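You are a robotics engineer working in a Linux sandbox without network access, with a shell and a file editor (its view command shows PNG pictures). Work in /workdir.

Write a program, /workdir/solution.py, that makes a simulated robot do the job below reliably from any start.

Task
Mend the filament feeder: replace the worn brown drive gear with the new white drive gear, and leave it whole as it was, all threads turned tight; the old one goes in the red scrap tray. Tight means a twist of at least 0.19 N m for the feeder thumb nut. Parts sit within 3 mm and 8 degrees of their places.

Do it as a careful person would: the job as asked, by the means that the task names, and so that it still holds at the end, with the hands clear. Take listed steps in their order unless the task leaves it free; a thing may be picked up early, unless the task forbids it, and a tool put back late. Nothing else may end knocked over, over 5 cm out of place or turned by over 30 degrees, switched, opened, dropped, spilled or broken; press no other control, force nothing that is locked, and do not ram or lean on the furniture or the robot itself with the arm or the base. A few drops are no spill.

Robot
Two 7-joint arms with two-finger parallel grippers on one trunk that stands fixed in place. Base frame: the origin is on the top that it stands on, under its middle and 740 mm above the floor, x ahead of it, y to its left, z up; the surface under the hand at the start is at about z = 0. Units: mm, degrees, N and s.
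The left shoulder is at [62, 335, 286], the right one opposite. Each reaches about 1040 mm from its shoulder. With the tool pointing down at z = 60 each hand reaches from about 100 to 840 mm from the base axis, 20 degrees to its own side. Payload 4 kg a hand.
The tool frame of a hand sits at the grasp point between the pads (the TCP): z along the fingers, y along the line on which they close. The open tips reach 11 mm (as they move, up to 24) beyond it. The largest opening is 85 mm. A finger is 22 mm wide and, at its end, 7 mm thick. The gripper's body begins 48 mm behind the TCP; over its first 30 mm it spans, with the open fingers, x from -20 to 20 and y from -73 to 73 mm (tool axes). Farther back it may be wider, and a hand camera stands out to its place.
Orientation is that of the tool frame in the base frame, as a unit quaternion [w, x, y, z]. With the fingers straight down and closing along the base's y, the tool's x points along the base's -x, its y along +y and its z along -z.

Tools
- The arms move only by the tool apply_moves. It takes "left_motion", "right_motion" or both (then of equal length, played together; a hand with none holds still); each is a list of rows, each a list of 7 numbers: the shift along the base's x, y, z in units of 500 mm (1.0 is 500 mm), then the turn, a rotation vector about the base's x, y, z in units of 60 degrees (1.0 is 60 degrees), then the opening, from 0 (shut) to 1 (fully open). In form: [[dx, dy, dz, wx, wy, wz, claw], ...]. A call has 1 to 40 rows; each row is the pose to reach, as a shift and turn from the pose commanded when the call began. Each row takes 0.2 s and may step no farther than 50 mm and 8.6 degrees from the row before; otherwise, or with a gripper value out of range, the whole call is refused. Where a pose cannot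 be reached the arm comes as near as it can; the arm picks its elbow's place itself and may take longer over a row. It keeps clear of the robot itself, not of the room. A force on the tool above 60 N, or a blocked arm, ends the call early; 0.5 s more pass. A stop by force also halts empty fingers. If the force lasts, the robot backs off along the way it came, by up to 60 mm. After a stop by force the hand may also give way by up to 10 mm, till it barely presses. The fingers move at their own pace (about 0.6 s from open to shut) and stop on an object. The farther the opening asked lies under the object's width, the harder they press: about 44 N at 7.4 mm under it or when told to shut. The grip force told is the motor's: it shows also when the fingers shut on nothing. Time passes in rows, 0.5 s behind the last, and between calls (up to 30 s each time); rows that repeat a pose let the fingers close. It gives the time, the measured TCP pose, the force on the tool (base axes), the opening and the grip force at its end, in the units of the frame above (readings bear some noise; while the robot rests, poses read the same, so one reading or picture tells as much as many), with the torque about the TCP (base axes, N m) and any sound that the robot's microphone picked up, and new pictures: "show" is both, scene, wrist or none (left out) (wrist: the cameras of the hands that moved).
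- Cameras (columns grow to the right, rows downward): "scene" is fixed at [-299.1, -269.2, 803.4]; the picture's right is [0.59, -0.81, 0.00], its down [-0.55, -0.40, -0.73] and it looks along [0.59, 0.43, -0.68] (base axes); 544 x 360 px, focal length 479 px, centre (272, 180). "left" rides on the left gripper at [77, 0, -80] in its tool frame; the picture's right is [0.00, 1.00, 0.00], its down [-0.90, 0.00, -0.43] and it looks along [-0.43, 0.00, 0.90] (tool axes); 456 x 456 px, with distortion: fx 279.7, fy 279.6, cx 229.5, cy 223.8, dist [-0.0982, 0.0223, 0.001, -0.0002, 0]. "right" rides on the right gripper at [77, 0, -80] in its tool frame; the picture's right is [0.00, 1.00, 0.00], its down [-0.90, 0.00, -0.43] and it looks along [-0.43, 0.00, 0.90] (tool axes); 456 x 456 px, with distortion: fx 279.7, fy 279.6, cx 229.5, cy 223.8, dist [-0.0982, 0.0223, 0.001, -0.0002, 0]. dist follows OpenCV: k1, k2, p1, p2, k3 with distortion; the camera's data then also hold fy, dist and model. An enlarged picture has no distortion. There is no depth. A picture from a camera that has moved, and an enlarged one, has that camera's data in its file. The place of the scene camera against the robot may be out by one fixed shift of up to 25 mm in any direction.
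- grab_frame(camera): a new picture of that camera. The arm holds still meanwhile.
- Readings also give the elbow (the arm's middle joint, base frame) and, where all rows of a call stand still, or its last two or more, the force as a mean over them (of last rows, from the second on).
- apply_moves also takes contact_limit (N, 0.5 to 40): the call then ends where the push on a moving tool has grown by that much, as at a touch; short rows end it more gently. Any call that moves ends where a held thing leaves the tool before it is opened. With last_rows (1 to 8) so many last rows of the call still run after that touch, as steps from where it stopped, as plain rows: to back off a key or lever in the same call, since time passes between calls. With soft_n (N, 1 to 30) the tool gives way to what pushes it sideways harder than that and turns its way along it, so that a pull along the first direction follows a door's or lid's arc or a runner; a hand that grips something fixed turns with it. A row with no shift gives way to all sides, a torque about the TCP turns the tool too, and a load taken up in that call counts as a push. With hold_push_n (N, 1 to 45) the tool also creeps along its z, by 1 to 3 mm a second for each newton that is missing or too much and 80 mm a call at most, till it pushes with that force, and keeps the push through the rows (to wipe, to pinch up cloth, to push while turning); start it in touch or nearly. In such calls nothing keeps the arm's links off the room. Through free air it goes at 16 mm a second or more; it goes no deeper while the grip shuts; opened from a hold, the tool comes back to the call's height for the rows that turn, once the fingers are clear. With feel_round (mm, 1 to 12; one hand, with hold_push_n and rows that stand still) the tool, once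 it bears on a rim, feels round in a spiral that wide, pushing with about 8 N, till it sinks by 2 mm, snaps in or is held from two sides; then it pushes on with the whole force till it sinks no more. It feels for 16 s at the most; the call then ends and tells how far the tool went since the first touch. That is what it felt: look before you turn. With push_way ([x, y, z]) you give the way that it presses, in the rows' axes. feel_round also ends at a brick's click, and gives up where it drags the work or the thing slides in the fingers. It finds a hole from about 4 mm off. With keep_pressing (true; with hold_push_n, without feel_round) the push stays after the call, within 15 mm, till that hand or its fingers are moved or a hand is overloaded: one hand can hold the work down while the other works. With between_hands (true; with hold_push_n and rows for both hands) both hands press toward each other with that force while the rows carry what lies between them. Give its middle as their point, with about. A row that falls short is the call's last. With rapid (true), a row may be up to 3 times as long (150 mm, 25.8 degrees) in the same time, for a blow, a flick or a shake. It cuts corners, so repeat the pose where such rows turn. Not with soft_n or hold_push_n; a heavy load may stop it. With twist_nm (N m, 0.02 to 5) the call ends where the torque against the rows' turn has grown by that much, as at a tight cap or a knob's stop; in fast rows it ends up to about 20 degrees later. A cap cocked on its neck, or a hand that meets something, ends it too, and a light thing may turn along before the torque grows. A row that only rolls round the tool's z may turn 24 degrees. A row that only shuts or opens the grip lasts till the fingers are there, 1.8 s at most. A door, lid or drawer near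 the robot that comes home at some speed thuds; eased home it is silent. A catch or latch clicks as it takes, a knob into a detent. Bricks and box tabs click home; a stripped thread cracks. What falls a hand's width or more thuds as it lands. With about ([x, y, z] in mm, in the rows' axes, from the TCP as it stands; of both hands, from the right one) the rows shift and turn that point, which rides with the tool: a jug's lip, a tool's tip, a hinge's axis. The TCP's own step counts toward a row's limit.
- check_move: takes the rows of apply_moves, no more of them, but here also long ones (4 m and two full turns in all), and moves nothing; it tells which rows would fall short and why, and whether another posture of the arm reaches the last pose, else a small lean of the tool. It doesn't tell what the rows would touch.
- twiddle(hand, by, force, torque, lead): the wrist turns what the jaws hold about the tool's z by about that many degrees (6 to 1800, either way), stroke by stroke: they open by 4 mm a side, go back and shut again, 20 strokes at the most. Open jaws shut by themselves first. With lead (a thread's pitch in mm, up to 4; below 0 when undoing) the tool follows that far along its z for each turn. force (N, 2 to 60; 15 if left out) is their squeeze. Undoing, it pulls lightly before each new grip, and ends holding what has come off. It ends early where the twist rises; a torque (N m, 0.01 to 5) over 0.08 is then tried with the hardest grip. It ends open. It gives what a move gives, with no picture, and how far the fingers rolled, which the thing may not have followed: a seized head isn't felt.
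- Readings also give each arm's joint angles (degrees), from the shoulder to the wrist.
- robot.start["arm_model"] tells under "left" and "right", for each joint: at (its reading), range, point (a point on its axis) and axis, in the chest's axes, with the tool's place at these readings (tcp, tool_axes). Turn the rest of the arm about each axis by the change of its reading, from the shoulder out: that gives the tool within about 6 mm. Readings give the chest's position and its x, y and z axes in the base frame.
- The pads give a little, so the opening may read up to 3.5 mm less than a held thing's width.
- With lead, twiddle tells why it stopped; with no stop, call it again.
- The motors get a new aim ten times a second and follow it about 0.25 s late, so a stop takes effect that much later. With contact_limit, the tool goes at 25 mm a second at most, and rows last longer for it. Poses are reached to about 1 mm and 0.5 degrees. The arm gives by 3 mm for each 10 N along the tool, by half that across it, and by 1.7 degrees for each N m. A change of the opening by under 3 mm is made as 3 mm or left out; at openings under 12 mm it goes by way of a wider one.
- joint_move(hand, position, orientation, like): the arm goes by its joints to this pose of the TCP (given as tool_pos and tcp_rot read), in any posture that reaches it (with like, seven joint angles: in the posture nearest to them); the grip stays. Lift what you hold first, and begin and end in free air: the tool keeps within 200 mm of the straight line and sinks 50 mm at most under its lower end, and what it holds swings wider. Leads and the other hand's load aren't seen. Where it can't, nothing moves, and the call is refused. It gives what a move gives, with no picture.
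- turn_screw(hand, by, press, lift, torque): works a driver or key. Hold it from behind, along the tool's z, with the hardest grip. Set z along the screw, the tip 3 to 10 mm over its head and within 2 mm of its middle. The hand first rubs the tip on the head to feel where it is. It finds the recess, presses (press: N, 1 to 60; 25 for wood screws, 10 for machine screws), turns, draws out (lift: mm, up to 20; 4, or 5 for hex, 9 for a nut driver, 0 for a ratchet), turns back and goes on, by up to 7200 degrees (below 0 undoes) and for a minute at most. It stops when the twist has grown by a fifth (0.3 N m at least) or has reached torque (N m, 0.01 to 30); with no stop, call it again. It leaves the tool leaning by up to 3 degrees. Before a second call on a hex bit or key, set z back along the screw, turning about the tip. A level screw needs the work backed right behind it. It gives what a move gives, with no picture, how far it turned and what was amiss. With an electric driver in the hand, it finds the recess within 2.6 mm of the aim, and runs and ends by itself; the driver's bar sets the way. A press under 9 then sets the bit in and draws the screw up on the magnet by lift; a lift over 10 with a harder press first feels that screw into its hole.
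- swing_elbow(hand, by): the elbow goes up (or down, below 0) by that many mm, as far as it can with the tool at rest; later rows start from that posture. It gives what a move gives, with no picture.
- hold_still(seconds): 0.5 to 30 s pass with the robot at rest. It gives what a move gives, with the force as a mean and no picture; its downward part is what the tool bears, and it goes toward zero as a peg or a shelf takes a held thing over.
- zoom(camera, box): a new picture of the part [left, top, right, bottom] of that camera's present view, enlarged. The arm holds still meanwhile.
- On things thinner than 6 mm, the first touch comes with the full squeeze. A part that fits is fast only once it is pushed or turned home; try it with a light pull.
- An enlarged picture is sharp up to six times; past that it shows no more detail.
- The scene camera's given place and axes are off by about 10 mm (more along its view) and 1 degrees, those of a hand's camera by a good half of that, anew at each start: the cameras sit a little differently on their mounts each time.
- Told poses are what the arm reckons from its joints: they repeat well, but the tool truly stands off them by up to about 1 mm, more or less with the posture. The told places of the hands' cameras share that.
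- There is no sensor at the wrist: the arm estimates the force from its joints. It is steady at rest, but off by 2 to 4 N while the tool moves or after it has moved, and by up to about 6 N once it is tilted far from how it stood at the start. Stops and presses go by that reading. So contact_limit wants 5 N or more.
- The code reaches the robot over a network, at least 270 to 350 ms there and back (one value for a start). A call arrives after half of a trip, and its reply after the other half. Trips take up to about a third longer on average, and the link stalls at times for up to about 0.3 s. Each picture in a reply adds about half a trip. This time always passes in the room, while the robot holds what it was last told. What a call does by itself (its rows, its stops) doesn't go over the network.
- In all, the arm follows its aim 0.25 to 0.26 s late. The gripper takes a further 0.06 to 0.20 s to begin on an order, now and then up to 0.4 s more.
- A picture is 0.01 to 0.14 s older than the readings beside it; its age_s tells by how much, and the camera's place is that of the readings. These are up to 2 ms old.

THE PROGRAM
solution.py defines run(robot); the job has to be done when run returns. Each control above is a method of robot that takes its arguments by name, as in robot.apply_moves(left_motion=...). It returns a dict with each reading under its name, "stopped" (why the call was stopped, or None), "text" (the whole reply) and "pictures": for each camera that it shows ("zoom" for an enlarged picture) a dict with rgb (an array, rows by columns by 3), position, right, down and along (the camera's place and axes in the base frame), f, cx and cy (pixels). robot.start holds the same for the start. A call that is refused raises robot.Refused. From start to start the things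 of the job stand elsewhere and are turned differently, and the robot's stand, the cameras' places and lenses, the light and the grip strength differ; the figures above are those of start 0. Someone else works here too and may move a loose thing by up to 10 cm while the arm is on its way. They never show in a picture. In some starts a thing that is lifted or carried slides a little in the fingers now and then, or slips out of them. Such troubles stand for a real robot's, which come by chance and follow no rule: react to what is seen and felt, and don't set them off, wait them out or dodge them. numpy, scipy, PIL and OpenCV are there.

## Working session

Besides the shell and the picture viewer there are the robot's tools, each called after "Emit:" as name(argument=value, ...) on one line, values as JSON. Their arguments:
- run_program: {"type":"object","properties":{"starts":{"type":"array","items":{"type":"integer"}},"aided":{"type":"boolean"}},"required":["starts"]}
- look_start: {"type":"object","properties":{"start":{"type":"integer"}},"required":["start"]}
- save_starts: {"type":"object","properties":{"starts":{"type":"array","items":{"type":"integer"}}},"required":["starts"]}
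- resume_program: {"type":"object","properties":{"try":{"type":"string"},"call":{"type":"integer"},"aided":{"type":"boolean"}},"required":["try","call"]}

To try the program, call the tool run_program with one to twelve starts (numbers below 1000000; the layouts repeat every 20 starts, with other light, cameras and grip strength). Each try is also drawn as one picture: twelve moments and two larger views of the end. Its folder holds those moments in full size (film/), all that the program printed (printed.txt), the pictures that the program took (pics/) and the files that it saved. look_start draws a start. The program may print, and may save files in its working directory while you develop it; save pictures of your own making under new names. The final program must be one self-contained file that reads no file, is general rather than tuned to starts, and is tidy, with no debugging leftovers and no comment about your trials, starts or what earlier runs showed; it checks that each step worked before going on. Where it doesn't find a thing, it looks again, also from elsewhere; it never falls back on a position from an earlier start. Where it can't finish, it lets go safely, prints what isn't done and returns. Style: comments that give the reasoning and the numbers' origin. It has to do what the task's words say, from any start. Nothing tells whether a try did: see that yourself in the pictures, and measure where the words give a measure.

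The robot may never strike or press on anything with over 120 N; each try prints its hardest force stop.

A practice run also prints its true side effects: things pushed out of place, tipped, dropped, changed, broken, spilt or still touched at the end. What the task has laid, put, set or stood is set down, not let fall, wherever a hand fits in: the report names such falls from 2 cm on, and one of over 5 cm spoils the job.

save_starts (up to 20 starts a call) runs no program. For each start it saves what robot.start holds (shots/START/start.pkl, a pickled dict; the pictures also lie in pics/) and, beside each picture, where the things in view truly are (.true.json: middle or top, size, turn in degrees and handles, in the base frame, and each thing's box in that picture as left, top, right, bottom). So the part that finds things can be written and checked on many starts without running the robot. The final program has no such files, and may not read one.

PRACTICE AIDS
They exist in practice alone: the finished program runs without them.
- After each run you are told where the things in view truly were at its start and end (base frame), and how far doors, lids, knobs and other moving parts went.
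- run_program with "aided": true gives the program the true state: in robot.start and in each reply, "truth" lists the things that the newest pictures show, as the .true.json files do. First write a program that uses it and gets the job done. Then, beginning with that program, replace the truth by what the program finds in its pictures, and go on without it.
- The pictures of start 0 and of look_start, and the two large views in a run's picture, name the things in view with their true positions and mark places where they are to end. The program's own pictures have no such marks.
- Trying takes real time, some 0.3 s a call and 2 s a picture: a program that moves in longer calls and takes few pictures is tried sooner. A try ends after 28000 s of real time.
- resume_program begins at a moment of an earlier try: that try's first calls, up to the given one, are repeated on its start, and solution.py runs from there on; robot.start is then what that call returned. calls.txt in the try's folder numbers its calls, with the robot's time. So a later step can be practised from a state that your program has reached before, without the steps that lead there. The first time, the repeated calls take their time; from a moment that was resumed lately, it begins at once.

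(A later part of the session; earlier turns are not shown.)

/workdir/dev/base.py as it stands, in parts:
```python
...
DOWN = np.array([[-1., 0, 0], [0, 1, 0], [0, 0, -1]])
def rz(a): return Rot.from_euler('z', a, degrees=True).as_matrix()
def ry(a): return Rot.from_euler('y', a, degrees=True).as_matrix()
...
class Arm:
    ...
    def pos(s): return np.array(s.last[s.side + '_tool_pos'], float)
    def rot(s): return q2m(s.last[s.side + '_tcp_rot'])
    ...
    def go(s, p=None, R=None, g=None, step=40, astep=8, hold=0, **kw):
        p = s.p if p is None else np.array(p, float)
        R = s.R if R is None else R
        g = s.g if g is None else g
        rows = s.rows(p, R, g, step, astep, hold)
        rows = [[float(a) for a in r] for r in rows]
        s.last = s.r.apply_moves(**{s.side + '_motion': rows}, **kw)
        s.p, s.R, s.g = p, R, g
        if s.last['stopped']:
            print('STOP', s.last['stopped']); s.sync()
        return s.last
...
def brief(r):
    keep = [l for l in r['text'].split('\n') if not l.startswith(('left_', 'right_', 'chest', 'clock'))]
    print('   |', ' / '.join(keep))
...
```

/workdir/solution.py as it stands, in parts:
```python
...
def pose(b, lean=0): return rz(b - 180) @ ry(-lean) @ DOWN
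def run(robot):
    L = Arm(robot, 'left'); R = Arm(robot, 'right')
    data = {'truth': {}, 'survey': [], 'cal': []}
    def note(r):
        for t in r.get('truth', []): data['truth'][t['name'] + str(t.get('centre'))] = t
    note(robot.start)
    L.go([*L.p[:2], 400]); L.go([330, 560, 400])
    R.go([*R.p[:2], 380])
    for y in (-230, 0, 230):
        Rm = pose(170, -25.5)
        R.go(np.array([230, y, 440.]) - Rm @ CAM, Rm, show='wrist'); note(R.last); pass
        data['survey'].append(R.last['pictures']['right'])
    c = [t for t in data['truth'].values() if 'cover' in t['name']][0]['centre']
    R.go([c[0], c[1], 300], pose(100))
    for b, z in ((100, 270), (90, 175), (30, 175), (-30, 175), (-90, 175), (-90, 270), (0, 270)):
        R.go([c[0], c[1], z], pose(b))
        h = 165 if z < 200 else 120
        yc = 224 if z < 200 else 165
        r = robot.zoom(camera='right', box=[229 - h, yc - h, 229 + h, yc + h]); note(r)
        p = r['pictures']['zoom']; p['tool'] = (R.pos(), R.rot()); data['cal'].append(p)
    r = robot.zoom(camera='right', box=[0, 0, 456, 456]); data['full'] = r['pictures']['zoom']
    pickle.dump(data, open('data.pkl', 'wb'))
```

Emit:
run_program(starts=[2,5,8,11,12,14,17,18], aided=true)

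```text
start 2: the program ran to its end; ended at 35 s after 22 calls; force stops 0; side effects: none; picture: runs/013_start2/film.png
truly, at the start (base frame, mm): new white drive gear middle [378.0, 126.0, 16.0], turned -60.0 degrees; orange gear cover middle [235.0, 200.0, 80.0], turned -90.0 degrees; feeder thumb nut middle [235.0, 272.0, 86.0], turned -90.0 degrees; feeder thumb nut middle [235.0, 128.0, 86.0], turned -90.0 degrees; yellow feed wheel middle [235.0, 220.0, 94.0], turned -90.0 degrees; worn brown drive gear middle [235.0, 180.0, 50.0], turned -90.0 degrees; red scrap tray inside top [350.0, -200.0, 4.0], turned -90.0 degrees; gear peg middle [344.0, 88.0, 9.0], turned -94.0 degrees; leaflet middle [599.0, 253.0, 133.0], turned -97.0 degrees; red scrap tray middle [350.0, -200.0, 14.0], turned -90.0 degrees
truly, at the end (base frame, mm): new white drive gear middle [378.0, 126.0, 16.0], turned -60.0 degrees; orange gear cover middle [235.0, 200.0, 80.0], turned -90.0 degrees; feeder thumb nut middle [235.0, 272.0, 86.0], turned -90.0 degrees; feeder thumb nut middle [235.0, 128.0, 86.0], turned -90.0 degrees; yellow feed wheel middle [235.0, 220.0, 94.0], turned -90.0 degrees; worn brown drive gear middle [235.0, 180.0, 50.0], turned -90.0 degrees; gear peg middle [344.0, 88.0, 9.0], turned -94.0 degrees; leaflet middle [599.0, 253.0, 133.0], turned -97.0 degrees

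start 5: the program ran to its end; ended at 33 s after 22 calls; force stops 0; side effects: none; picture: runs/013_start5/film.png
truly, at the start (base frame, mm): steel pinion middle [135.0, 70.0, 46.0], turned -72.0 degrees; new white drive gear middle [213.0, -134.0, 16.0], turned -152.0 degrees; orange gear cover middle [135.0, 50.0, 80.0], turned -90.0 degrees; feeder thumb nut middle [135.0, 122.0, 86.0], turned -90.0 degrees; feeder thumb nut middle [135.0, -22.0, 86.0], turned -90.0 degrees; yellow feed wheel middle [135.0, 70.0, 94.0], turned -90.0 degrees; worn brown drive gear middle [135.0, 30.0, 50.0], turned -90.0 degrees; red scrap tray inside top [250.0, -350.0, 4.0], turned -90.0 degrees; leaflet middle [492.0, -65.0, 133.0], turned -80.0 degrees; gear peg middle [130.0, -150.0, 9.0], turned -90.0 degrees
truly, at the end (base frame, mm): steel pinion middle [135.0, 70.0, 46.0], turned -72.0 degrees; new white drive gear middle [213.0, -134.0, 16.0], turned -152.0 degrees; orange gear cover middle [135.0, 50.0, 80.0], turned -90.0 degrees; feeder thumb nut middle [135.0, 122.0, 86.0], turned -90.0 degrees; feeder thumb nut middle [135.0, -22.0, 86.0], turned -90.0 degrees; yellow feed wheel middle [135.0, 70.0, 94.0], turned -90.0 degrees; worn brown drive gear middle [135.0, 30.0, 50.0], turned -90.0 degrees; red scrap tray inside top [250.0, -350.0, 4.0], turned -90.0 degrees; gear peg middle [130.0, -150.0, 9.0], turned -90.0 degrees; leaflet middle [492.0, -65.0, 133.0], turned -80.0 degrees

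start 8: the program ran to its end; ended at 36 s after 22 calls; force stops 0; side effects: none; picture: runs/013_start8/film.png
truly, at the start (base frame, mm): new white drive gear middle [135.0, -169.0, 16.0], turned -161.0 degrees; orange gear cover middle [235.0, 100.0, 80.0], turned -90.0 degrees; feeder thumb nut middle [235.0, 172.0, 86.0], turned -90.0 degrees; feeder thumb nut middle [235.0, 28.0, 86.0], turned -90.0 degrees; yellow feed wheel middle [235.0, 120.0, 94.0], turned -90.0 degrees; worn brown drive gear middle [235.0, 80.0, 50.0], turned -90.0 degrees; red scrap tray inside top [350.0, -300.0, 4.0], turned -90.0 degrees; leaflet middle [528.0, 18.0, 133.0], turned -104.0 degrees; gear peg middle [230.0, -100.0, 9.0], turned -90.0 degrees; red scrap tray middle [350.0, -300.0, 14.0], turned -90.0 degrees
truly, at the end (base frame, mm): new white drive gear middle [135.0, -169.0, 16.0], turned -161.0 degrees; orange gear cover middle [235.0, 100.0, 80.0], turned -90.0 degrees; feeder thumb nut middle [235.0, 172.0, 86.0], turned -90.0 degrees; feeder thumb nut middle [235.0, 28.0, 86.0], turned -90.0 degrees; yellow feed wheel middle [235.0, 120.0, 94.0], turned -90.0 degrees; worn brown drive gear middle [235.0, 80.0, 50.0], turned -90.0 degrees; red scrap tray inside top [350.0, -300.0, 4.0], turned -90.0 degrees; gear peg middle [230.0, -100.0, 9.0], turned -90.0 degrees; leaflet middle [528.0, 18.0, 133.0], turned -104.0 degrees

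start 11: the program ran to its end; ended at 34 s after 22 calls; force stops 0; side effects: none; picture: runs/013_start11/film.png
truly, at the start (base frame, mm): new white drive gear middle [223.0, 36.0, 16.0], turned 82.0 degrees; orange gear cover middle [235.0, 150.0, 80.0], turned -90.0 degrees; feeder thumb nut middle [235.0, 222.0, 86.0], turned -90.0 degrees; feeder thumb nut middle [235.0, 78.0, 86.0], turned -90.0 degrees; yellow feed wheel middle [235.0, 170.0, 94.0], turned -90.0 degrees; worn brown drive gear middle [235.0, 130.0, 50.0], turned -90.0 degrees; red scrap tray inside top [350.0, -250.0, 4.0], turned -90.0 degrees; leaflet middle [593.0, 65.0, 133.0], turned -77.0 degrees; gear peg middle [230.0, -50.0, 9.0], turned -90.0 degrees; red scrap tray middle [350.0, -250.0, 14.0], turned -90.0 degrees
truly, at the end (base frame, mm): new white drive gear middle [223.0, 36.0, 16.0], turned 82.0 degrees; orange gear cover middle [235.0, 150.0, 80.0], turned -90.0 degrees; feeder thumb nut middle [235.0, 222.0, 86.0], turned -90.0 degrees; feeder thumb nut middle [235.0, 78.0, 86.0], turned -90.0 degrees; yellow feed wheel middle [235.0, 170.0, 94.0], turned -90.0 degrees; worn brown drive gear middle [235.0, 130.0, 50.0], turned -90.0 degrees; red scrap tray inside top [350.0, -250.0, 4.0], turned -90.0 degrees; gear peg middle [230.0, -50.0, 9.0], turned -90.0 degrees; leaflet middle [593.0, 65.0, 133.0], turned -77.0 degrees

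start 12: the program ran to its end; ended at 35 s after 22 calls; force stops 0; side effects: none; picture: runs/013_start12/film.png
truly, at the start (base frame, mm): new white drive gear middle [75.0, 191.0, 16.0], turned 67.0 degrees; orange gear cover middle [185.0, 150.0, 80.0], turned -90.0 degrees; feeder thumb nut middle [185.0, 222.0, 86.0], turned -90.0 degrees; feeder thumb nut middle [185.0, 78.0, 86.0], turned -90.0 degrees; yellow feed wheel middle [185.0, 170.0, 94.0], turned -90.0 degrees; worn brown drive gear middle [185.0, 130.0, 50.0], turned -90.0 degrees; red scrap tray inside top [300.0, -250.0, 4.0], turned -90.0 degrees; leaflet middle [489.0, 179.0, 133.0], turned -98.0 degrees; gear peg middle [180.0, -50.0, 9.0], turned -90.0 degrees; red scrap tray middle [300.0, -250.0, 14.0], turned -90.0 degrees
truly, at the end (base frame, mm): new white drive gear middle [75.0, 191.0, 16.0], turned 67.0 degrees; orange gear cover middle [185.0, 150.0, 80.0], turned -90.0 degrees; feeder thumb nut middle [185.0, 222.0, 86.0], turned -90.0 degrees; feeder thumb nut middle [185.0, 78.0, 86.0], turned -90.0 degrees; yellow feed wheel middle [185.0, 170.0, 94.0], turned -90.0 degrees; worn brown drive gear middle [185.0, 130.0, 50.0], turned -90.0 degrees; gear peg middle [180.0, -50.0, 9.0], turned -90.0 degrees; leaflet middle [489.0, 179.0, 133.0], turned -98.0 degrees

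start 14: the program ran to its end; ended at 38 s after 22 calls; force stops 0; side effects: none; picture: runs/013_start14/film.png
truly, at the start (base frame, mm): orange gear cover middle [235.0, 150.0, 80.0], turned -90.0 degrees; feeder thumb nut middle [235.0, 222.0, 86.0], turned -90.0 degrees; feeder thumb nut middle [235.0, 78.0, 86.0], turned -90.0 degrees; yellow feed wheel middle [235.0, 170.0, 94.0], turned -90.0 degrees; worn brown drive gear middle [235.0, 130.0, 50.0], turned -90.0 degrees; red scrap tray inside top [350.0, -250.0, 4.0], turned -90.0 degrees; gear peg middle [230.0, -50.0, 9.0], turned -90.0 degrees; red scrap tray middle [350.0, -250.0, 14.0], turned -90.0 degrees; leaflet middle [619.0, 182.0, 133.0], turned -86.0 degrees
truly, at the end (base frame, mm): new white drive gear middle [136.0, -32.0, 16.0], turned -20.0 degrees; orange gear cover middle [235.0, 150.0, 80.0], turned -90.0 degrees; feeder thumb nut middle [235.0, 222.0, 86.0], turned -90.0 degrees; feeder thumb nut middle [235.0, 78.0, 86.0], turned -90.0 degrees; yellow feed wheel middle [235.0, 170.0, 94.0], turned -90.0 degrees; worn brown drive gear middle [235.0, 130.0, 50.0], turned -90.0 degrees; gear peg middle [230.0, -50.0, 9.0], turned -90.0 degrees; leaflet middle [619.0, 182.0, 133.0], turned -86.0 degrees

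start 17: the program ran to its end; ended at 35 s after 22 calls; force stops 0; side effects: none; picture: runs/013_start17/film.png
truly, at the start (base frame, mm): new white drive gear middle [277.0, 30.0, 16.0], turned 103.0 degrees; orange gear cover middle [185.0, 200.0, 80.0], turned -90.0 degrees; feeder thumb nut middle [185.0, 272.0, 86.0], turned -90.0 degrees; feeder thumb nut middle [185.0, 128.0, 86.0], turned -90.0 degrees; yellow feed wheel middle [185.0, 220.0, 94.0], turned -90.0 degrees; worn brown drive gear middle [185.0, 180.0, 50.0], turned -90.0 degrees; red scrap tray inside top [300.0, -200.0, 4.0], turned -90.0 degrees; leaflet middle [463.0, 156.0, 133.0], turned -80.0 degrees; gear peg middle [180.0, 0.0, 9.0], turned -90.0 degrees; red scrap tray middle [300.0, -200.0, 14.0], turned -90.0 degrees
truly, at the end (base frame, mm): new white drive gear middle [277.0, 30.0, 16.0], turned 103.0 degrees; orange gear cover middle [185.0, 200.0, 80.0], turned -90.0 degrees; feeder thumb nut middle [185.0, 272.0, 86.0], turned -90.0 degrees; feeder thumb nut middle [185.0, 128.0, 86.0], turned -90.0 degrees; yellow feed wheel middle [185.0, 220.0, 94.0], turned -90.0 degrees; worn brown drive gear middle [185.0, 180.0, 50.0], turned -90.0 degrees; red scrap tray inside top [300.0, -200.0, 4.0], turned -90.0 degrees; leaflet middle [463.0, 156.0, 133.0], turned -80.0 degrees; gear peg middle [180.0, 0.0, 9.0], turned -90.0 degrees

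start 18: the program ran to its end; ended at 36 s after 22 calls; force stops 0; side effects: none; picture: runs/013_start18/film.png
truly, at the start (base frame, mm): steel pinion middle [185.0, 70.0, 46.0], turned -72.0 degrees; new white drive gear middle [257.0, -182.0, 16.0], turned 87.0 degrees; orange gear cover middle [185.0, 50.0, 80.0], turned -90.0 degrees; feeder thumb nut middle [185.0, 122.0, 86.0], turned -90.0 degrees; feeder thumb nut middle [185.0, -22.0, 86.0], turned -90.0 degrees; yellow feed wheel middle [185.0, 70.0, 94.0], turned -90.0 degrees; worn brown drive gear middle [185.0, 30.0, 50.0], turned -90.0 degrees; red scrap tray inside top [300.0, -350.0, 4.0], turned -90.0 degrees; leaflet middle [524.0, -56.0, 133.0], turned -78.0 degrees; red scrap tray middle [300.0, -350.0, 14.0], turned -90.0 degrees; gear peg middle [180.0, -150.0, 9.0], turned -90.0 degrees
truly, at the end (base frame, mm): steel pinion middle [185.0, 70.0, 46.0], turned -72.0 degrees; new white drive gear middle [257.0, -182.0, 16.0], turned 87.0 degrees; orange gear cover middle [185.0, 50.0, 80.0], turned -90.0 degrees; feeder thumb nut middle [185.0, 122.0, 86.0], turned -90.0 degrees; feeder thumb nut middle [185.0, -22.0, 86.0], turned -90.0 degrees; yellow feed wheel middle [185.0, 70.0, 94.0], turned -90.0 degrees; worn brown drive gear middle [185.0, 30.0, 50.0], turned -90.0 degrees; red scrap tray inside top [300.0, -350.0, 4.0], turned -90.0 degrees; gear peg middle [180.0, -150.0, 9.0], turned -90.0 degrees; leaflet middle [524.0, -56.0, 133.0], turned -78.0 degrees
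```

```bash
cd /workdir; python3 - <<'EOF'
import pickle,glob,numpy as np
from PIL import Image
fs=sorted(glob.glob('runs/013_*/data.pkl'))
im=Image.new('RGB',(456*4,456*3))
for i,f in enumerate(fs[:4]):
    d=pickle.load(open(f,'rb'))
    for k,p in enumerate(d['survey']): im.paste(Image.fromarray(p['rgb']),(456*i,456*k))
im.save('pics/a.png'); print(fs, {k:v for k,v in d['full'].items() if k!='rgb'})
EOF
```

```text
['runs/013_start11/data.pkl', 'runs/013_start12/data.pkl', 'runs/013_start14/data.pkl', 'runs/013_start17/data.pkl', 'runs/013_start18/data.pkl', 'runs/013_start2/data.pkl', 'runs/013_start5/data.pkl', 'runs/013_start8/data.pkl'] {'position': array([261.3, 200.2, 349.7]), 'right': array([-0.0022, -1.    , -0.0012]), 'down': array([-0.9022,  0.0015,  0.4313]), 'along': array([-0.4313,  0.0021, -0.9022]), 'f': 251.0, 'cx': 229.3, 'cy': 224.5, 'age_s': 0.123}
```

View /workdir/pics/a.png

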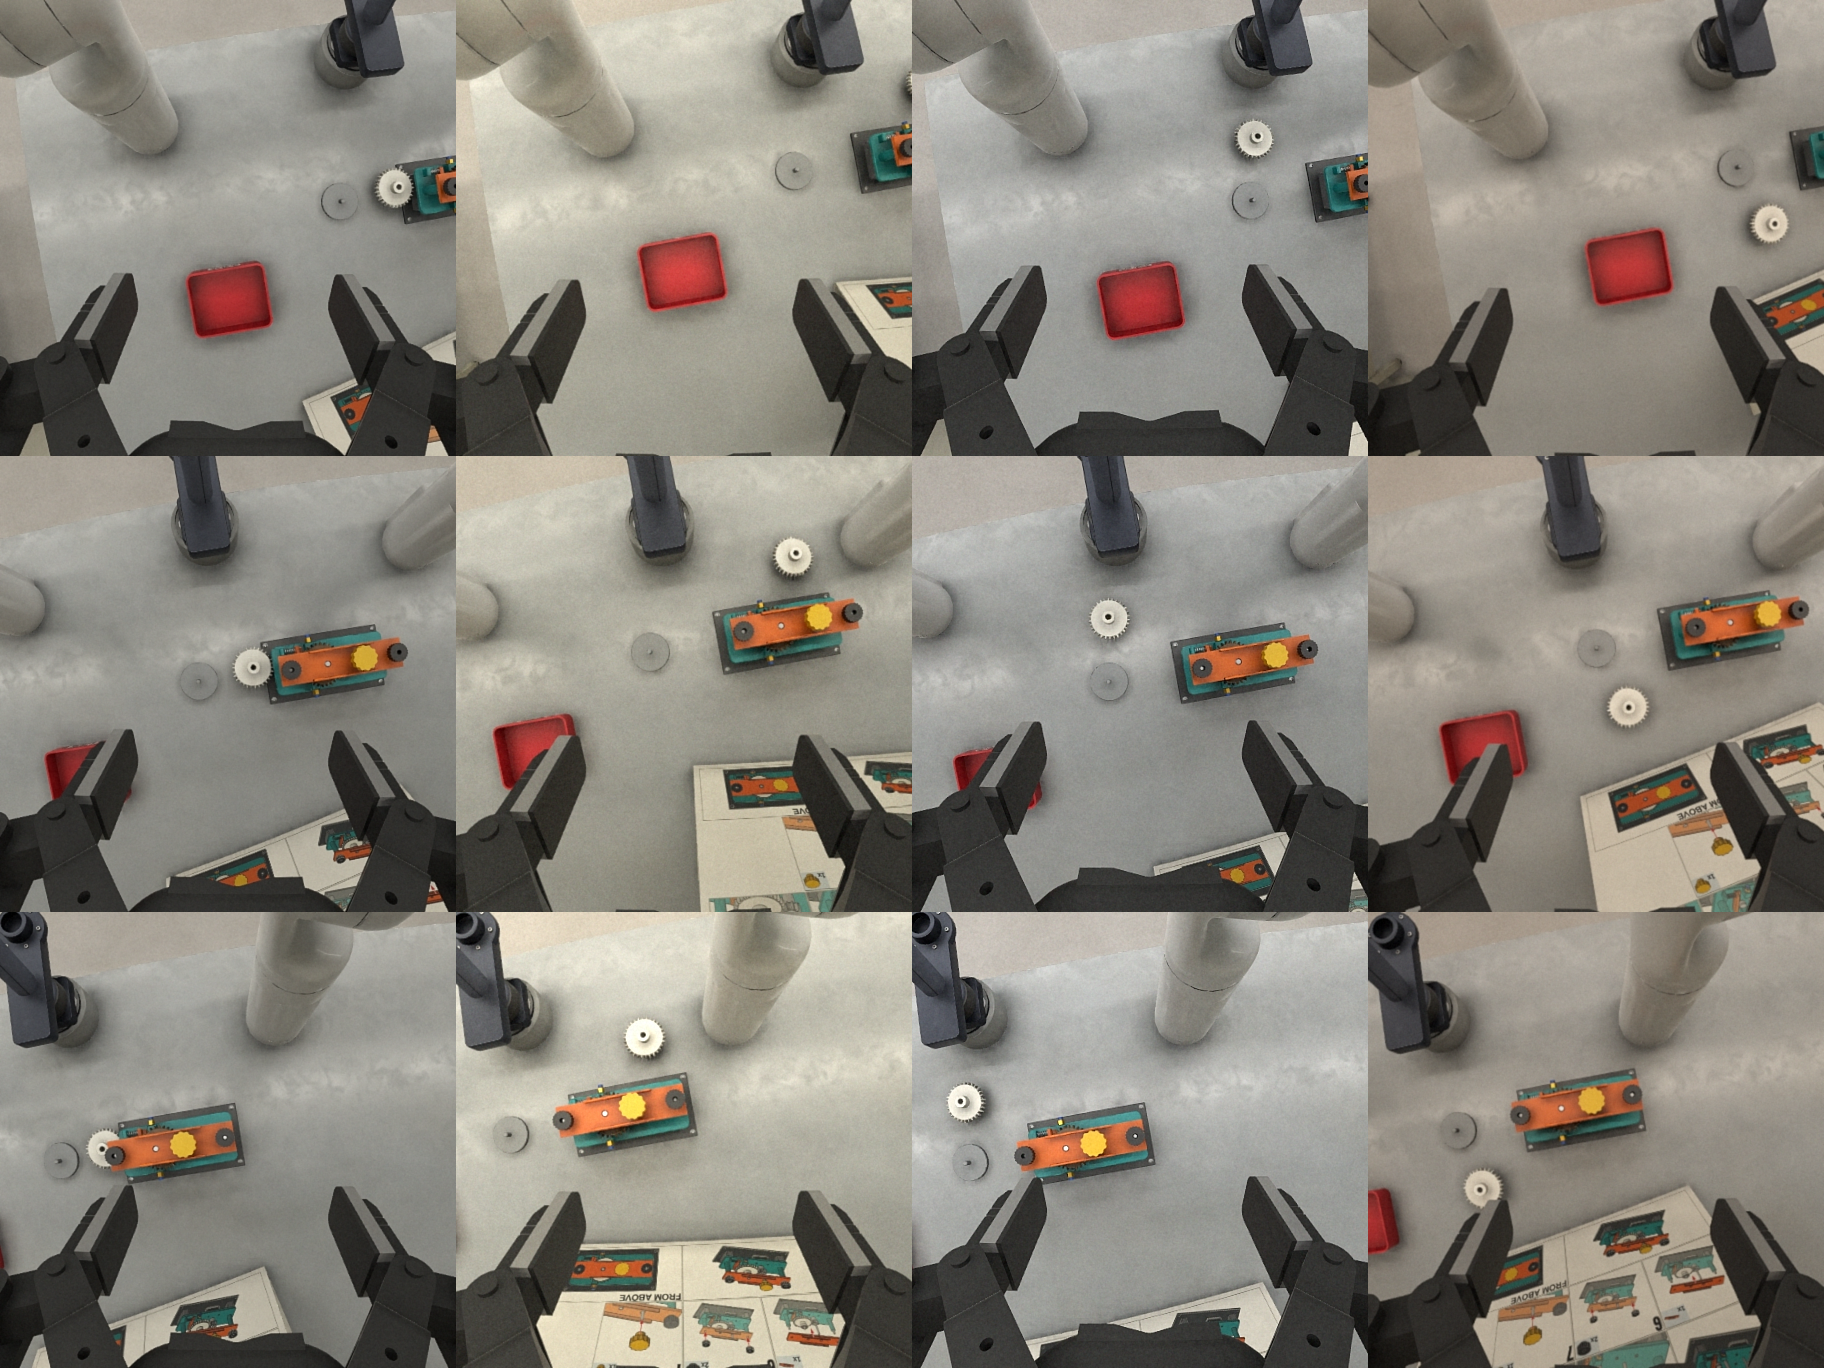

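```bash
cd /workdir; python3 - <<'EOF'
import pickle,glob,numpy as np
from PIL import Image
fs=sorted(glob.glob('runs/013_*/data.pkl'))
im=Image.new('RGB',(456*4,456*2))
for i,f in enumerate([fs[0],fs[6]]):
    d=pickle.load(open(f,'rb'))
    for k,j in enumerate([0,1,2,4]): im.paste(Image.fromarray(d['cal'][j]['rgb']),(456*k,456*i))
im.save('pics/a.png')
EOF
```

```text
(no output)
```

View /workdir/pics/a.png

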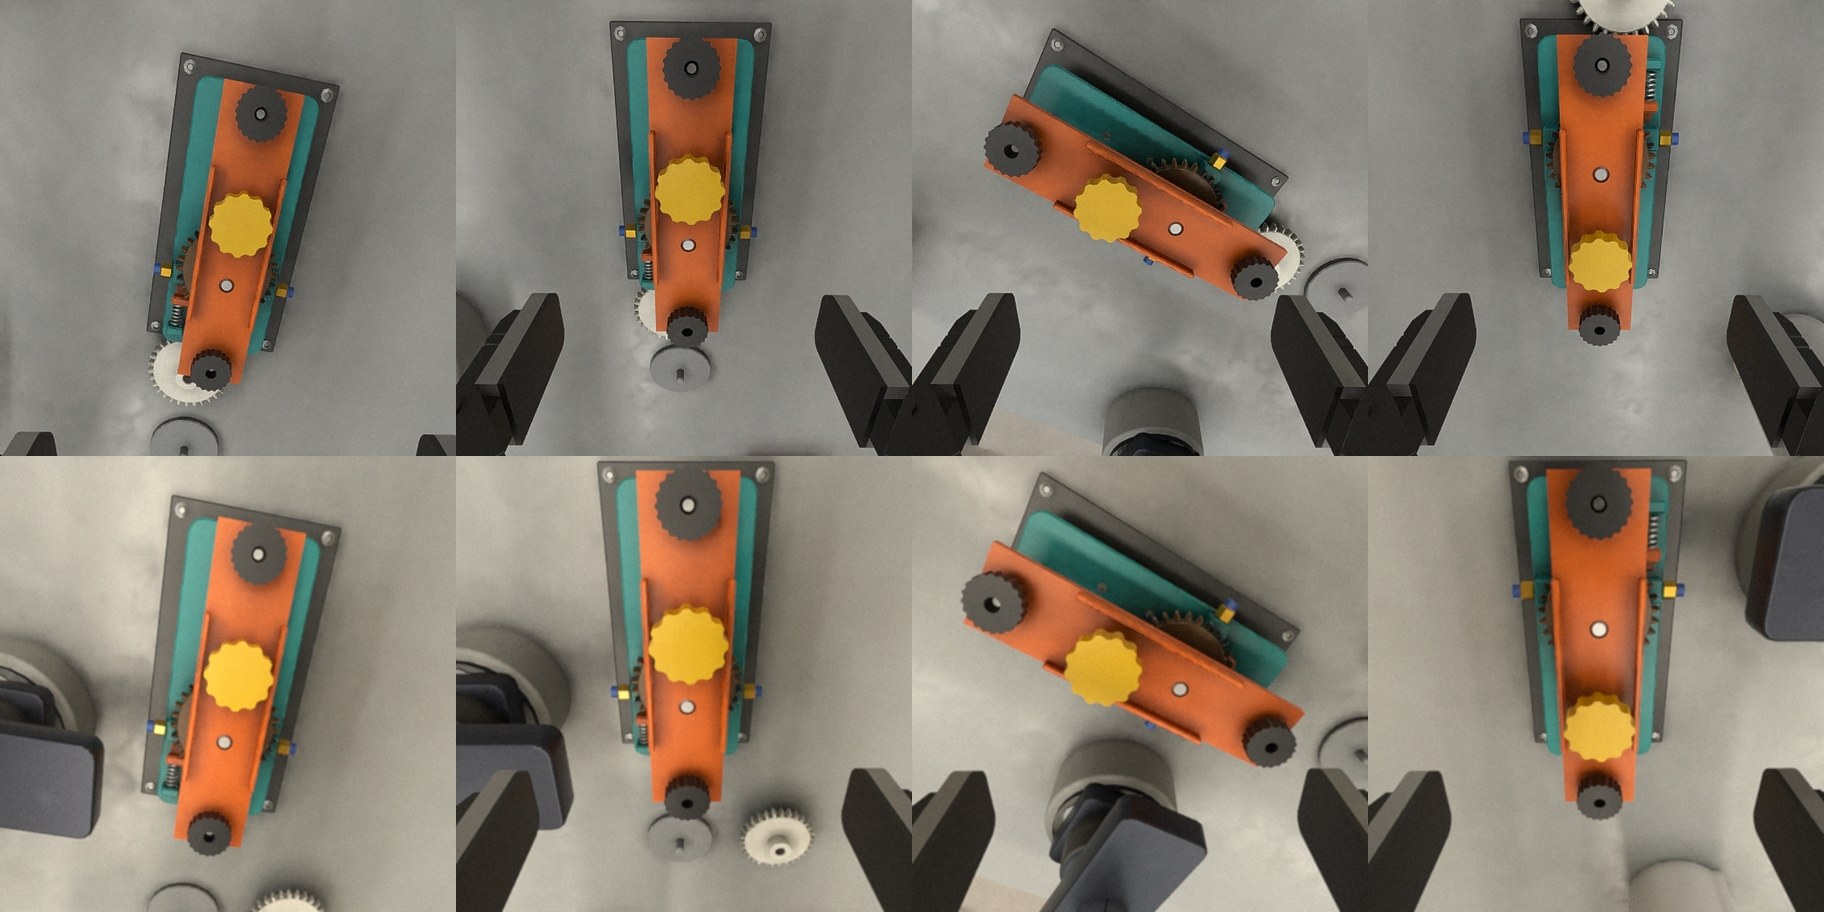

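```bash
cd /workdir; cat > dev/e12.py <<'EOF'
def pose(b, lean=0): return rz(b - 180) @ ry(-lean) @ DOWN
def run(robot):
    L = Arm(robot, 'left'); R = Arm(robot, 'right')
    T = {}
    def note(r):
        for t in r.get('truth', []):
            if 'centre' not in t or 'nut' in t['name']: continue
            o = T.get(t['name'])
            if o and t['name'] != held[0] and np.linalg.norm(np.array(o['centre']) - t['centre']) > 2: print('MOVED', t['name'], o['centre'], o['yaw'], '->', t['centre'], t['yaw'], t['tilt'])
            T[t['name']] = t
    held = [None]
    def see(tag):
        r = robot.zoom(camera='right', box=[130, 170, 330, 370]); note(r)
        if held[0]:
            t = [t for t in r['truth'] if t['name'] == held[0]]
            l = R.last
            if t: print(tag, held[0][:6], 't=%.0f' % l['clock'], np.round(R.rot().T @ (np.array(t[0]['centre']) - R.pos()), 1), 'tilt', t[0]['tilt'], 'w', l['right_gripper_width'], l['right_grasp_force'])
            else: print(tag, 'not seen', l['right_gripper_width'])
    note(robot.start)
    L.go([*L.p[:2], 400]); L.go([330, 560, 400])
    R.go([*R.p[:2], 380])
    R.go([260, 0, 340], pose(170, -25), show='wrist'); note(R.last)
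    R.go([260, 0, 300], pose(80))
    def spot():
        best = None
        for x in range(150, 340, 10):
            for y in range(-150, 200, 10):
                if not 290 < math.hypot(x - 60, y + 330) < 600: continue
                d = min(math.hypot(x - t['centre'][0], y - t['centre'][1]) - max(t['size'][:2]) / 2 for n, t in T.items() if n != 'leaflet')
                d = min(d, 70) - 0.01 * x
                if best is None or d > best[0]: best = (d, x, y)
        return list(best[1:])
    def pick(name, dz, g):
        for k in range(2):
            c = T[name]['centre']; R.go([c[0], c[1], 170], g=g); see('hover')
        c = T[name]['centre']; R.go([c[0], c[1], c[2] + dz + 40]); see('hover')
        c = T[name]['centre']; R.go([c[0], c[1], c[2] + dz + 40]); R.go([c[0], c[1], c[2] + dz], step=15)
        R.go(g=0, hold=1); held[0] = name; see('grip')
    def up():
        R.go([*R.p[:2], 170], step=25); brief(R.last) if R.last['stopped'] or 'heard' in R.last['text'] else 0; see('lift')
    def carry(xy):
        R.go([*xy, 170]); brief(R.last) if R.last['stopped'] or 'heard' in R.last['text'] else 0; see('carry')
    def down(z, g):
        R.go([*R.p[:2], z + 12]); see('low'); R.go([*R.p[:2], z - 8], step=3, contact_limit=7); R.go(g=g, hold=1); see('open'); held[0] = None; R.go([*R.p[:2], 170]); see('up')
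    W = 'yellow feed wheel'; G = 'new white drive gear'
    home = T[W]['centre'][:2]
    pick(W, 20, 0.6)
    f = []
    for k in range(1, 9):
        R.go(R.p + [0, 0, 3], hold=1); f.append((R.last['right_ft_force'][2], R.pos()[2]))
        if R.pos()[2] > 119: break
    print('pull', [(a, float(b)) for a, b in f]); up()
    s = spot(); carry(s); down(30, 0.6)
    g = T[G]['centre']
    if math.hypot(g[0] - 60, g[1] + 330) > 245 and g[0] > 100 and math.hypot(g[0] - home[0], g[1] - home[1]) > 150:
        pick(G, 32, 0.45); up(); carry([home[0], home[1] - 40]); carry(g[:2]); down(48, 0.45)
    pick(W, 20, 0.6); up(); carry(home); carry(s); down(30, 0.6)
EOF
cat dev/base.py dev/e12.py > solution.py; sed -i "s/print('STOP', s.last\['stopped'\]); s.sync()/s.sync(); 'changed by as much' in s.last['stopped'] or print('STOP', s.last['stopped'])/" dev/base.py;  cat dev/base.py dev/e12.py > solution.py; sed -i 's/^def run(robot):/def run(robot):\n    import builtins\n    log = open("log.txt", "w")\n    globals()["print"] = lambda *a: builtins.print(*a, file=log, flush=True)/' solution.py
```

```text
(no output)
```

Emit:
run_program(starts=[1,3,6,7,9,10,13,19], aided=true)

```text
start 1: the program ran to its end; ended at 95 s after 76 calls; force stops 0; side effects: none; picture: runs/014_start1/film.png
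truly, at the start (base frame, mm): steel pinion middle [185.0, 220.0, 46.0], turned -72.0 degrees; new white drive gear middle [304.0, 44.0, 16.0], turned -86.0 degrees; orange gear cover middle [185.0, 200.0, 80.0], turned -90.0 degrees; feeder thumb nut middle [185.0, 272.0, 86.0], turned -90.0 degrees; feeder thumb nut middle [185.0, 128.0, 86.0], turned -90.0 degrees; yellow feed wheel middle [185.0, 220.0, 94.0], turned -90.0 degrees; worn brown drive gear middle [185.0, 180.0, 50.0], turned -90.0 degrees; red scrap tray inside top [300.0, -200.0, 4.0], turned -90.0 degrees; leaflet middle [504.0, 150.0, 133.0], turned -97.0 degrees; gear peg middle [180.0, 0.0, 9.0], turned -90.0 degrees; red scrap tray middle [300.0, -200.0, 14.0], turned -90.0 degrees
truly, at the end (base frame, mm): steel pinion middle [185.0, 220.0, 46.0], turned -72.0 degrees; new white drive gear middle [304.0, 44.0, 16.0], turned -86.0 degrees; orange gear cover middle [185.0, 200.0, 80.0], turned -90.0 degrees; feeder thumb nut middle [185.0, 272.0, 86.0], turned -90.0 degrees; feeder thumb nut middle [185.0, 128.0, 86.0], turned -90.0 degrees; yellow feed wheel middle [230.0, -90.0, 10.0], turned -90.0 degrees; worn brown drive gear middle [185.0, 180.0, 50.0], turned -90.0 degrees; red scrap tray inside top [300.0, -200.0, 4.0], turned -90.0 degrees; gear peg middle [180.0, 0.0, 9.0], turned -90.0 degrees; red scrap tray middle [300.0, -200.0, 14.0], turned -90.0 degrees; leaflet middle [504.0, 150.0, 133.0], turned -97.0 degrees

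start 3: the program ran to its end; ended at 64 s after 52 calls; force stops 0; side effects: none; picture: runs/014_start3/film.png
truly, at the start (base frame, mm): steel pinion middle [235.0, 170.0, 46.0], turned -72.0 degrees; new white drive gear middle [359.0, 104.0, 16.0], turned 159.0 degrees; orange gear cover middle [235.0, 150.0, 80.0], turned -90.0 degrees; feeder thumb nut middle [235.0, 222.0, 86.0], turned -90.0 degrees; feeder thumb nut middle [235.0, 78.0, 86.0], turned -90.0 degrees; yellow feed wheel middle [235.0, 170.0, 94.0], turned -90.0 degrees; worn brown drive gear middle [235.0, 130.0, 50.0], turned -90.0 degrees; red scrap tray inside top [350.0, -250.0, 4.0], turned -90.0 degrees; leaflet middle [619.0, 287.0, 133.0], turned -101.0 degrees; gear peg middle [230.0, -50.0, 9.0], turned -90.0 degrees; red scrap tray middle [350.0, -250.0, 14.0], turned -90.0 degrees
truly, at the end (base frame, mm): steel pinion middle [235.0, 170.0, 46.0], turned -72.0 degrees; new white drive gear middle [359.0, 104.0, 16.0], turned 159.0 degrees; orange gear cover middle [235.0, 150.0, 80.0], turned -90.0 degrees; feeder thumb nut middle [235.0, 222.0, 86.0], turned -90.0 degrees; feeder thumb nut middle [235.0, 78.0, 86.0], turned -90.0 degrees; yellow feed wheel middle [150.0, 10.0, 10.0], turned -90.0 degrees; worn brown drive gear middle [235.0, 130.0, 50.0], turned -90.0 degrees; red scrap tray inside top [350.0, -250.0, 4.0], turned -90.0 degrees; gear peg middle [230.0, -50.0, 9.0], turned -90.0 degrees; red scrap tray middle [350.0, -250.0, 14.0], turned -90.0 degrees

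start 6: the program ran to its end; ended at 102 s after 75 calls; force stops 0; side effects: none; picture: runs/014_start6/film.png
truly, at the start (base frame, mm): new white drive gear middle [151.0, 2.0, 16.0], turned -85.0 degrees; orange gear cover middle [235.0, 150.0, 80.0], turned -90.0 degrees; feeder thumb nut middle [235.0, 78.0, 86.0], turned -90.0 degrees; yellow feed wheel middle [235.0, 170.0, 94.0], turned -90.0 degrees; worn brown drive gear middle [235.0, 130.0, 50.0], turned -90.0 degrees; red scrap tray inside top [350.0, -250.0, 4.0], turned -90.0 degrees; leaflet middle [544.0, 133.0, 133.0], turned -74.0 degrees; gear peg middle [230.0, -50.0, 9.0], turned -90.0 degrees; red scrap tray middle [350.0, -250.0, 14.0], turned -90.0 degrees
truly, at the end (base frame, mm): new white drive gear middle [150.0, 2.0, 16.0], turned -85.0 degrees; orange gear cover middle [235.0, 150.0, 80.0], turned -90.0 degrees; feeder thumb nut middle [235.0, 222.0, 86.0], turned -90.0 degrees; feeder thumb nut middle [235.0, 78.0, 86.0], turned -90.0 degrees; yellow feed wheel middle [280.0, -141.0, 10.0], turned -87.0 degrees; worn brown drive gear middle [235.0, 130.0, 50.0], turned -90.0 degrees; red scrap tray inside top [350.0, -250.0, 4.0], turned -90.0 degrees; gear peg middle [230.0, -50.0, 9.0], turned -90.0 degrees; red scrap tray middle [350.0, -250.0, 14.0], turned -90.0 degrees; leaflet middle [544.0, 133.0, 133.0], turned -74.0 degrees

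start 7: the program ran to its end; ended at 93 s after 75 calls; force stops 0; side effects: none; picture: runs/014_start7/film.png
truly, at the start (base frame, mm): new white drive gear middle [347.0, -195.0, 16.0], turned 22.0 degrees; orange gear cover middle [235.0, 50.0, 80.0], turned -90.0 degrees; feeder thumb nut middle [235.0, 122.0, 86.0], turned -90.0 degrees; feeder thumb nut middle [235.0, -22.0, 86.0], turned -90.0 degrees; yellow feed wheel middle [235.0, 70.0, 94.0], turned -90.0 degrees; worn brown drive gear middle [235.0, 30.0, 50.0], turned -90.0 degrees; red scrap tray inside top [350.0, -350.0, 4.0], turned -90.0 degrees; leaflet middle [554.0, 103.0, 133.0], turned -109.0 degrees; gear peg middle [230.0, -150.0, 9.0], turned -90.0 degrees; red scrap tray middle [350.0, -350.0, 14.0], turned -90.0 degrees
truly, at the end (base frame, mm): new white drive gear middle [363.0, -203.0, 16.0], turned 27.0 degrees; orange gear cover middle [235.0, 50.0, 80.0], turned -90.0 degrees; feeder thumb nut middle [235.0, 122.0, 86.0], turned -90.0 degrees; feeder thumb nut middle [235.0, -22.0, 86.0], turned -90.0 degrees; yellow feed wheel middle [150.0, 180.0, 10.0], turned -90.0 degrees; worn brown drive gear middle [235.0, 30.0, 50.0], turned -90.0 degrees; red scrap tray inside top [350.0, -350.0, 4.0], turned -90.0 degrees; gear peg middle [230.0, -150.0, 9.0], turned -90.0 degrees; leaflet middle [554.0, 103.0, 133.0], turned -109.0 degrees

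start 9: the program ran to its end; ended at 103 s after 75 calls; force stops 0; side effects: none; picture: runs/014_start9/film.png
truly, at the start (base frame, mm): new white drive gear middle [369.0, 38.0, 16.0], turned -13.0 degrees; orange gear cover middle [235.0, 200.0, 80.0], turned -90.0 degrees; feeder thumb nut middle [235.0, 272.0, 86.0], turned -90.0 degrees; feeder thumb nut middle [235.0, 128.0, 86.0], turned -90.0 degrees; yellow feed wheel middle [235.0, 220.0, 94.0], turned -90.0 degrees; worn brown drive gear middle [235.0, 180.0, 50.0], turned -90.0 degrees; red scrap tray inside top [350.0, -200.0, 4.0], turned -90.0 degrees; leaflet middle [528.0, 311.0, 133.0], turned -90.0 degrees; gear peg middle [230.0, 0.0, 9.0], turned -90.0 degrees; red scrap tray middle [350.0, -200.0, 14.0], turned -90.0 degrees
truly, at the end (base frame, mm): new white drive gear middle [370.0, 39.0, 16.0], turned -13.0 degrees; orange gear cover middle [235.0, 200.0, 80.0], turned -90.0 degrees; feeder thumb nut middle [235.0, 272.0, 86.0], turned -90.0 degrees; feeder thumb nut middle [235.0, 128.0, 86.0], turned -90.0 degrees; yellow feed wheel middle [150.0, 60.0, 10.0], turned -89.0 degrees; worn brown drive gear middle [235.0, 180.0, 50.0], turned -90.0 degrees; red scrap tray inside top [350.0, -200.0, 4.0], turned -90.0 degrees; gear peg middle [230.0, 0.0, 9.0], turned -90.0 degrees; red scrap tray middle [350.0, -200.0, 14.0], turned -90.0 degrees; leaflet middle [528.0, 311.0, 133.0], turned -90.0 degrees

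start 10: the program ran to its end; ended at 99 s after 77 calls; force stops 0; side effects: none; picture: runs/014_start10/film.png
truly, at the start (base frame, mm): new white drive gear middle [105.0, 29.0, 16.0], turned 107.0 degrees; orange gear cover middle [235.0, 150.0, 80.0], turned -90.0 degrees; feeder thumb nut middle [235.0, 222.0, 86.0], turned -90.0 degrees; feeder thumb nut middle [235.0, 78.0, 86.0], turned -90.0 degrees; yellow feed wheel middle [235.0, 170.0, 94.0], turned -90.0 degrees; worn brown drive gear middle [235.0, 130.0, 50.0], turned -90.0 degrees; red scrap tray inside top [350.0, -250.0, 4.0], turned -90.0 degrees; leaflet middle [602.0, 94.0, 133.0], turned -95.0 degrees; gear peg middle [230.0, -50.0, 9.0], turned -90.0 degrees; red scrap tray middle [350.0, -250.0, 14.0], turned -90.0 degrees
truly, at the end (base frame, mm): new white drive gear middle [105.0, 28.0, 16.0], turned 107.0 degrees; orange gear cover middle [235.0, 150.0, 80.0], turned -90.0 degrees; feeder thumb nut middle [235.0, 222.0, 86.0], turned -90.0 degrees; feeder thumb nut middle [235.0, 78.0, 86.0], turned -90.0 degrees; yellow feed wheel middle [282.0, -139.0, 10.0], turned -90.0 degrees; worn brown drive gear middle [235.0, 130.0, 50.0], turned -90.0 degrees; red scrap tray inside top [350.0, -250.0, 4.0], turned -90.0 degrees; gear peg middle [230.0, -50.0, 9.0], turned -90.0 degrees; red scrap tray middle [350.0, -250.0, 14.0], turned -90.0 degrees; leaflet middle [602.0, 94.0, 133.0], turned -95.0 degrees

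start 13: the program ran to its end; ended at 96 s after 76 calls; force stops 0; side effects: none; picture: runs/014_start13/film.png
truly, at the start (base frame, mm): new white drive gear middle [107.0, 72.0, 16.0], turned -142.0 degrees; orange gear cover middle [235.0, 150.0, 80.0], turned -90.0 degrees; feeder thumb nut middle [235.0, 222.0, 86.0], turned -90.0 degrees; feeder thumb nut middle [235.0, 78.0, 86.0], turned -90.0 degrees; yellow feed wheel middle [235.0, 170.0, 94.0], turned -90.0 degrees; worn brown drive gear middle [235.0, 130.0, 50.0], turned -90.0 degrees; red scrap tray inside top [350.0, -250.0, 4.0], turned -90.0 degrees; leaflet middle [576.0, 273.0, 133.0], turned -83.0 degrees; gear peg middle [230.0, -50.0, 9.0], turned -90.0 degrees; red scrap tray middle [350.0, -250.0, 14.0], turned -90.0 degrees
truly, at the end (base frame, mm): new white drive gear middle [108.0, 72.0, 16.0], turned -142.0 degrees; orange gear cover middle [235.0, 150.0, 80.0], turned -90.0 degrees; feeder thumb nut middle [235.0, 222.0, 86.0], turned -90.0 degrees; feeder thumb nut middle [235.0, 78.0, 86.0], turned -90.0 degrees; yellow feed wheel middle [279.0, -140.0, 10.0], turned -89.0 degrees; worn brown drive gear middle [235.0, 130.0, 50.0], turned -90.0 degrees; red scrap tray inside top [350.0, -250.0, 4.0], turned -90.0 degrees; gear peg middle [230.0, -50.0, 9.0], turned -90.0 degrees; red scrap tray middle [350.0, -250.0, 14.0], turned -90.0 degrees

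start 19: the program ran to its end; ended at 92 s after 75 calls; force stops 0; side effects: none; picture: runs/014_start19/film.png
truly, at the start (base frame, mm): new white drive gear middle [314.0, 74.0, 16.0], turned -106.0 degrees; orange gear cover middle [185.0, 150.0, 80.0], turned -90.0 degrees; feeder thumb nut middle [185.0, 222.0, 86.0], turned -90.0 degrees; feeder thumb nut middle [185.0, 78.0, 86.0], turned -90.0 degrees; yellow feed wheel middle [185.0, 170.0, 94.0], turned -90.0 degrees; worn brown drive gear middle [185.0, 130.0, 50.0], turned -90.0 degrees; red scrap tray inside top [300.0, -250.0, 4.0], turned -90.0 degrees; leaflet middle [583.0, 186.0, 133.0], turned -97.0 degrees; gear peg middle [180.0, -50.0, 9.0], turned -90.0 degrees; red scrap tray middle [300.0, -250.0, 14.0], turned -90.0 degrees
truly, at the end (base frame, mm): new white drive gear middle [314.0, 74.0, 16.0], turned -106.0 degrees; orange gear cover middle [185.0, 150.0, 80.0], turned -90.0 degrees; feeder thumb nut middle [185.0, 222.0, 86.0], turned -90.0 degrees; feeder thumb nut middle [185.0, 78.0, 86.0], turned -90.0 degrees; yellow feed wheel middle [260.0, -110.0, 10.0], turned -90.0 degrees; worn brown drive gear middle [185.0, 130.0, 50.0], turned -90.0 degrees; red scrap tray inside top [300.0, -250.0, 4.0], turned -90.0 degrees; gear peg middle [180.0, -50.0, 9.0], turned -90.0 degrees; red scrap tray middle [300.0, -250.0, 14.0], turned -90.0 degrees; leaflet middle [583.0, 186.0, 133.0], turned -97.0 degrees
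```

```bash
cd /workdir; python3 - <<'EOF'
import glob,re
for f in sorted(glob.glob('runs/014_*/log.txt')):
    print('==',f); prev=None
    for l in open(f):
        l=l.rstrip()
        m=re.search(r'\[(.*?)\] tilt (\S+)',l)
        if m and not l.startswith('pull'):
            v=[float(a) for a in m.group(1).split()]+[float(m.group(2))]
            if l.startswith('grip'): prev=v; first=l; continue
            if max(abs(a-b) for a,b in zip(v,prev))>1.5 and not l.startswith('open'): print('   from',prev,'->',l); prev=v
        else: print(l[:260])
    print(first)
EOF
```

```text
== runs/014_start1/log.txt
pull [(-7.1, 114.3), (-12.0, 114.3), (-19.1, 114.3), (-0.3, 126.5)]
grip yellow t=76 [ 0.7  0.1 20.4] tilt 0 w 31.4 45.8
== runs/014_start10/log.txt
pull [(-3.7, 114.4), (-8.8, 114.4), (-14.0, 114.4), (-19.5, 114.4), (-0.3, 128.2)]
grip yellow t=80 [ 0.1  0.7 20. ] tilt 0 w 31.2 48.6
== runs/014_start13/log.txt
pull [(-2.5, 114.5), (-8.7, 114.5), (-13.6, 114.5), (1.1, 126.5)]
grip yellow t=78 [ 0.4 -0.2 19.9] tilt 0 w 31.2 52.1
== runs/014_start19/log.txt
pull [(-7.5, 114.4), (-14.2, 114.4), (-0.4, 123.8)]
grip yellow t=74 [ 0.2  0.  19.9] tilt 0 w 31.3 43.8
== runs/014_start3/log.txt
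pull [(-5.5, 114.3), (-11.7, 114.3), (0.9, 123.8)]
grip yellow t=46 [ 0.4  0.  20.1] tilt 0 w 31.4 43.4
== runs/014_start6/log.txt
pull [(-7.2, 114.2), (-13.5, 114.2), (-0.2, 123.8)]
grip yellow t=81 [-0.5 -0.2 20.3] tilt 0 w 31.2 46.6
== runs/014_start7/log.txt
pull [(-7.6, 114.4), (-14.8, 114.5), (1.5, 123.7)]
STOP stopped in row 5 (right hand): the held thing left the tool; the commanded pose is now the measured one
   | right joints allow a turn about the tool's z of: [240.0, -210.0] / stopped in row 5 (right hand): the held thing left the tool; the commanded pose is now the measured one
   from [0.3, 0.1, 32.2, 0.0] -> lift new wh t=52 [ -6.2   7.9 154. ] tilt 0 w 0.0 37.8
   from [-6.2, 7.9, 154.0, 0.0] -> carry new wh t=55 [-208.5  155.8  153.8] tilt 0 w 0.0 37.9
   from [-208.5, 155.8, 153.8, 0.0] -> carry new wh t=58 [ -5.9   7.2 154.3] tilt 0 w 0.0 38.0
   from [-5.9, 7.2, 154.3, 0.0] -> low new wh t=60 [-5.3  7.4 43.3] tilt 0 w 0.0 37.5
grip yellow t=77 [-0.1  0.4 20.3] tilt 0 w 31.2 47.8
== runs/014_start9/log.txt
pull [(-5.2, 114.3), (-13.1, 114.3), (1.8, 123.6)]
   from [0.5, 0.3, 20.3, 0.0] -> lift yellow t=29 [ 0.9  0.6 21.4] tilt 2 w 31.1 41.4
grip yellow t=84 [ 0.2 -0.1 20.3] tilt 0 w 31.1 41.7
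```

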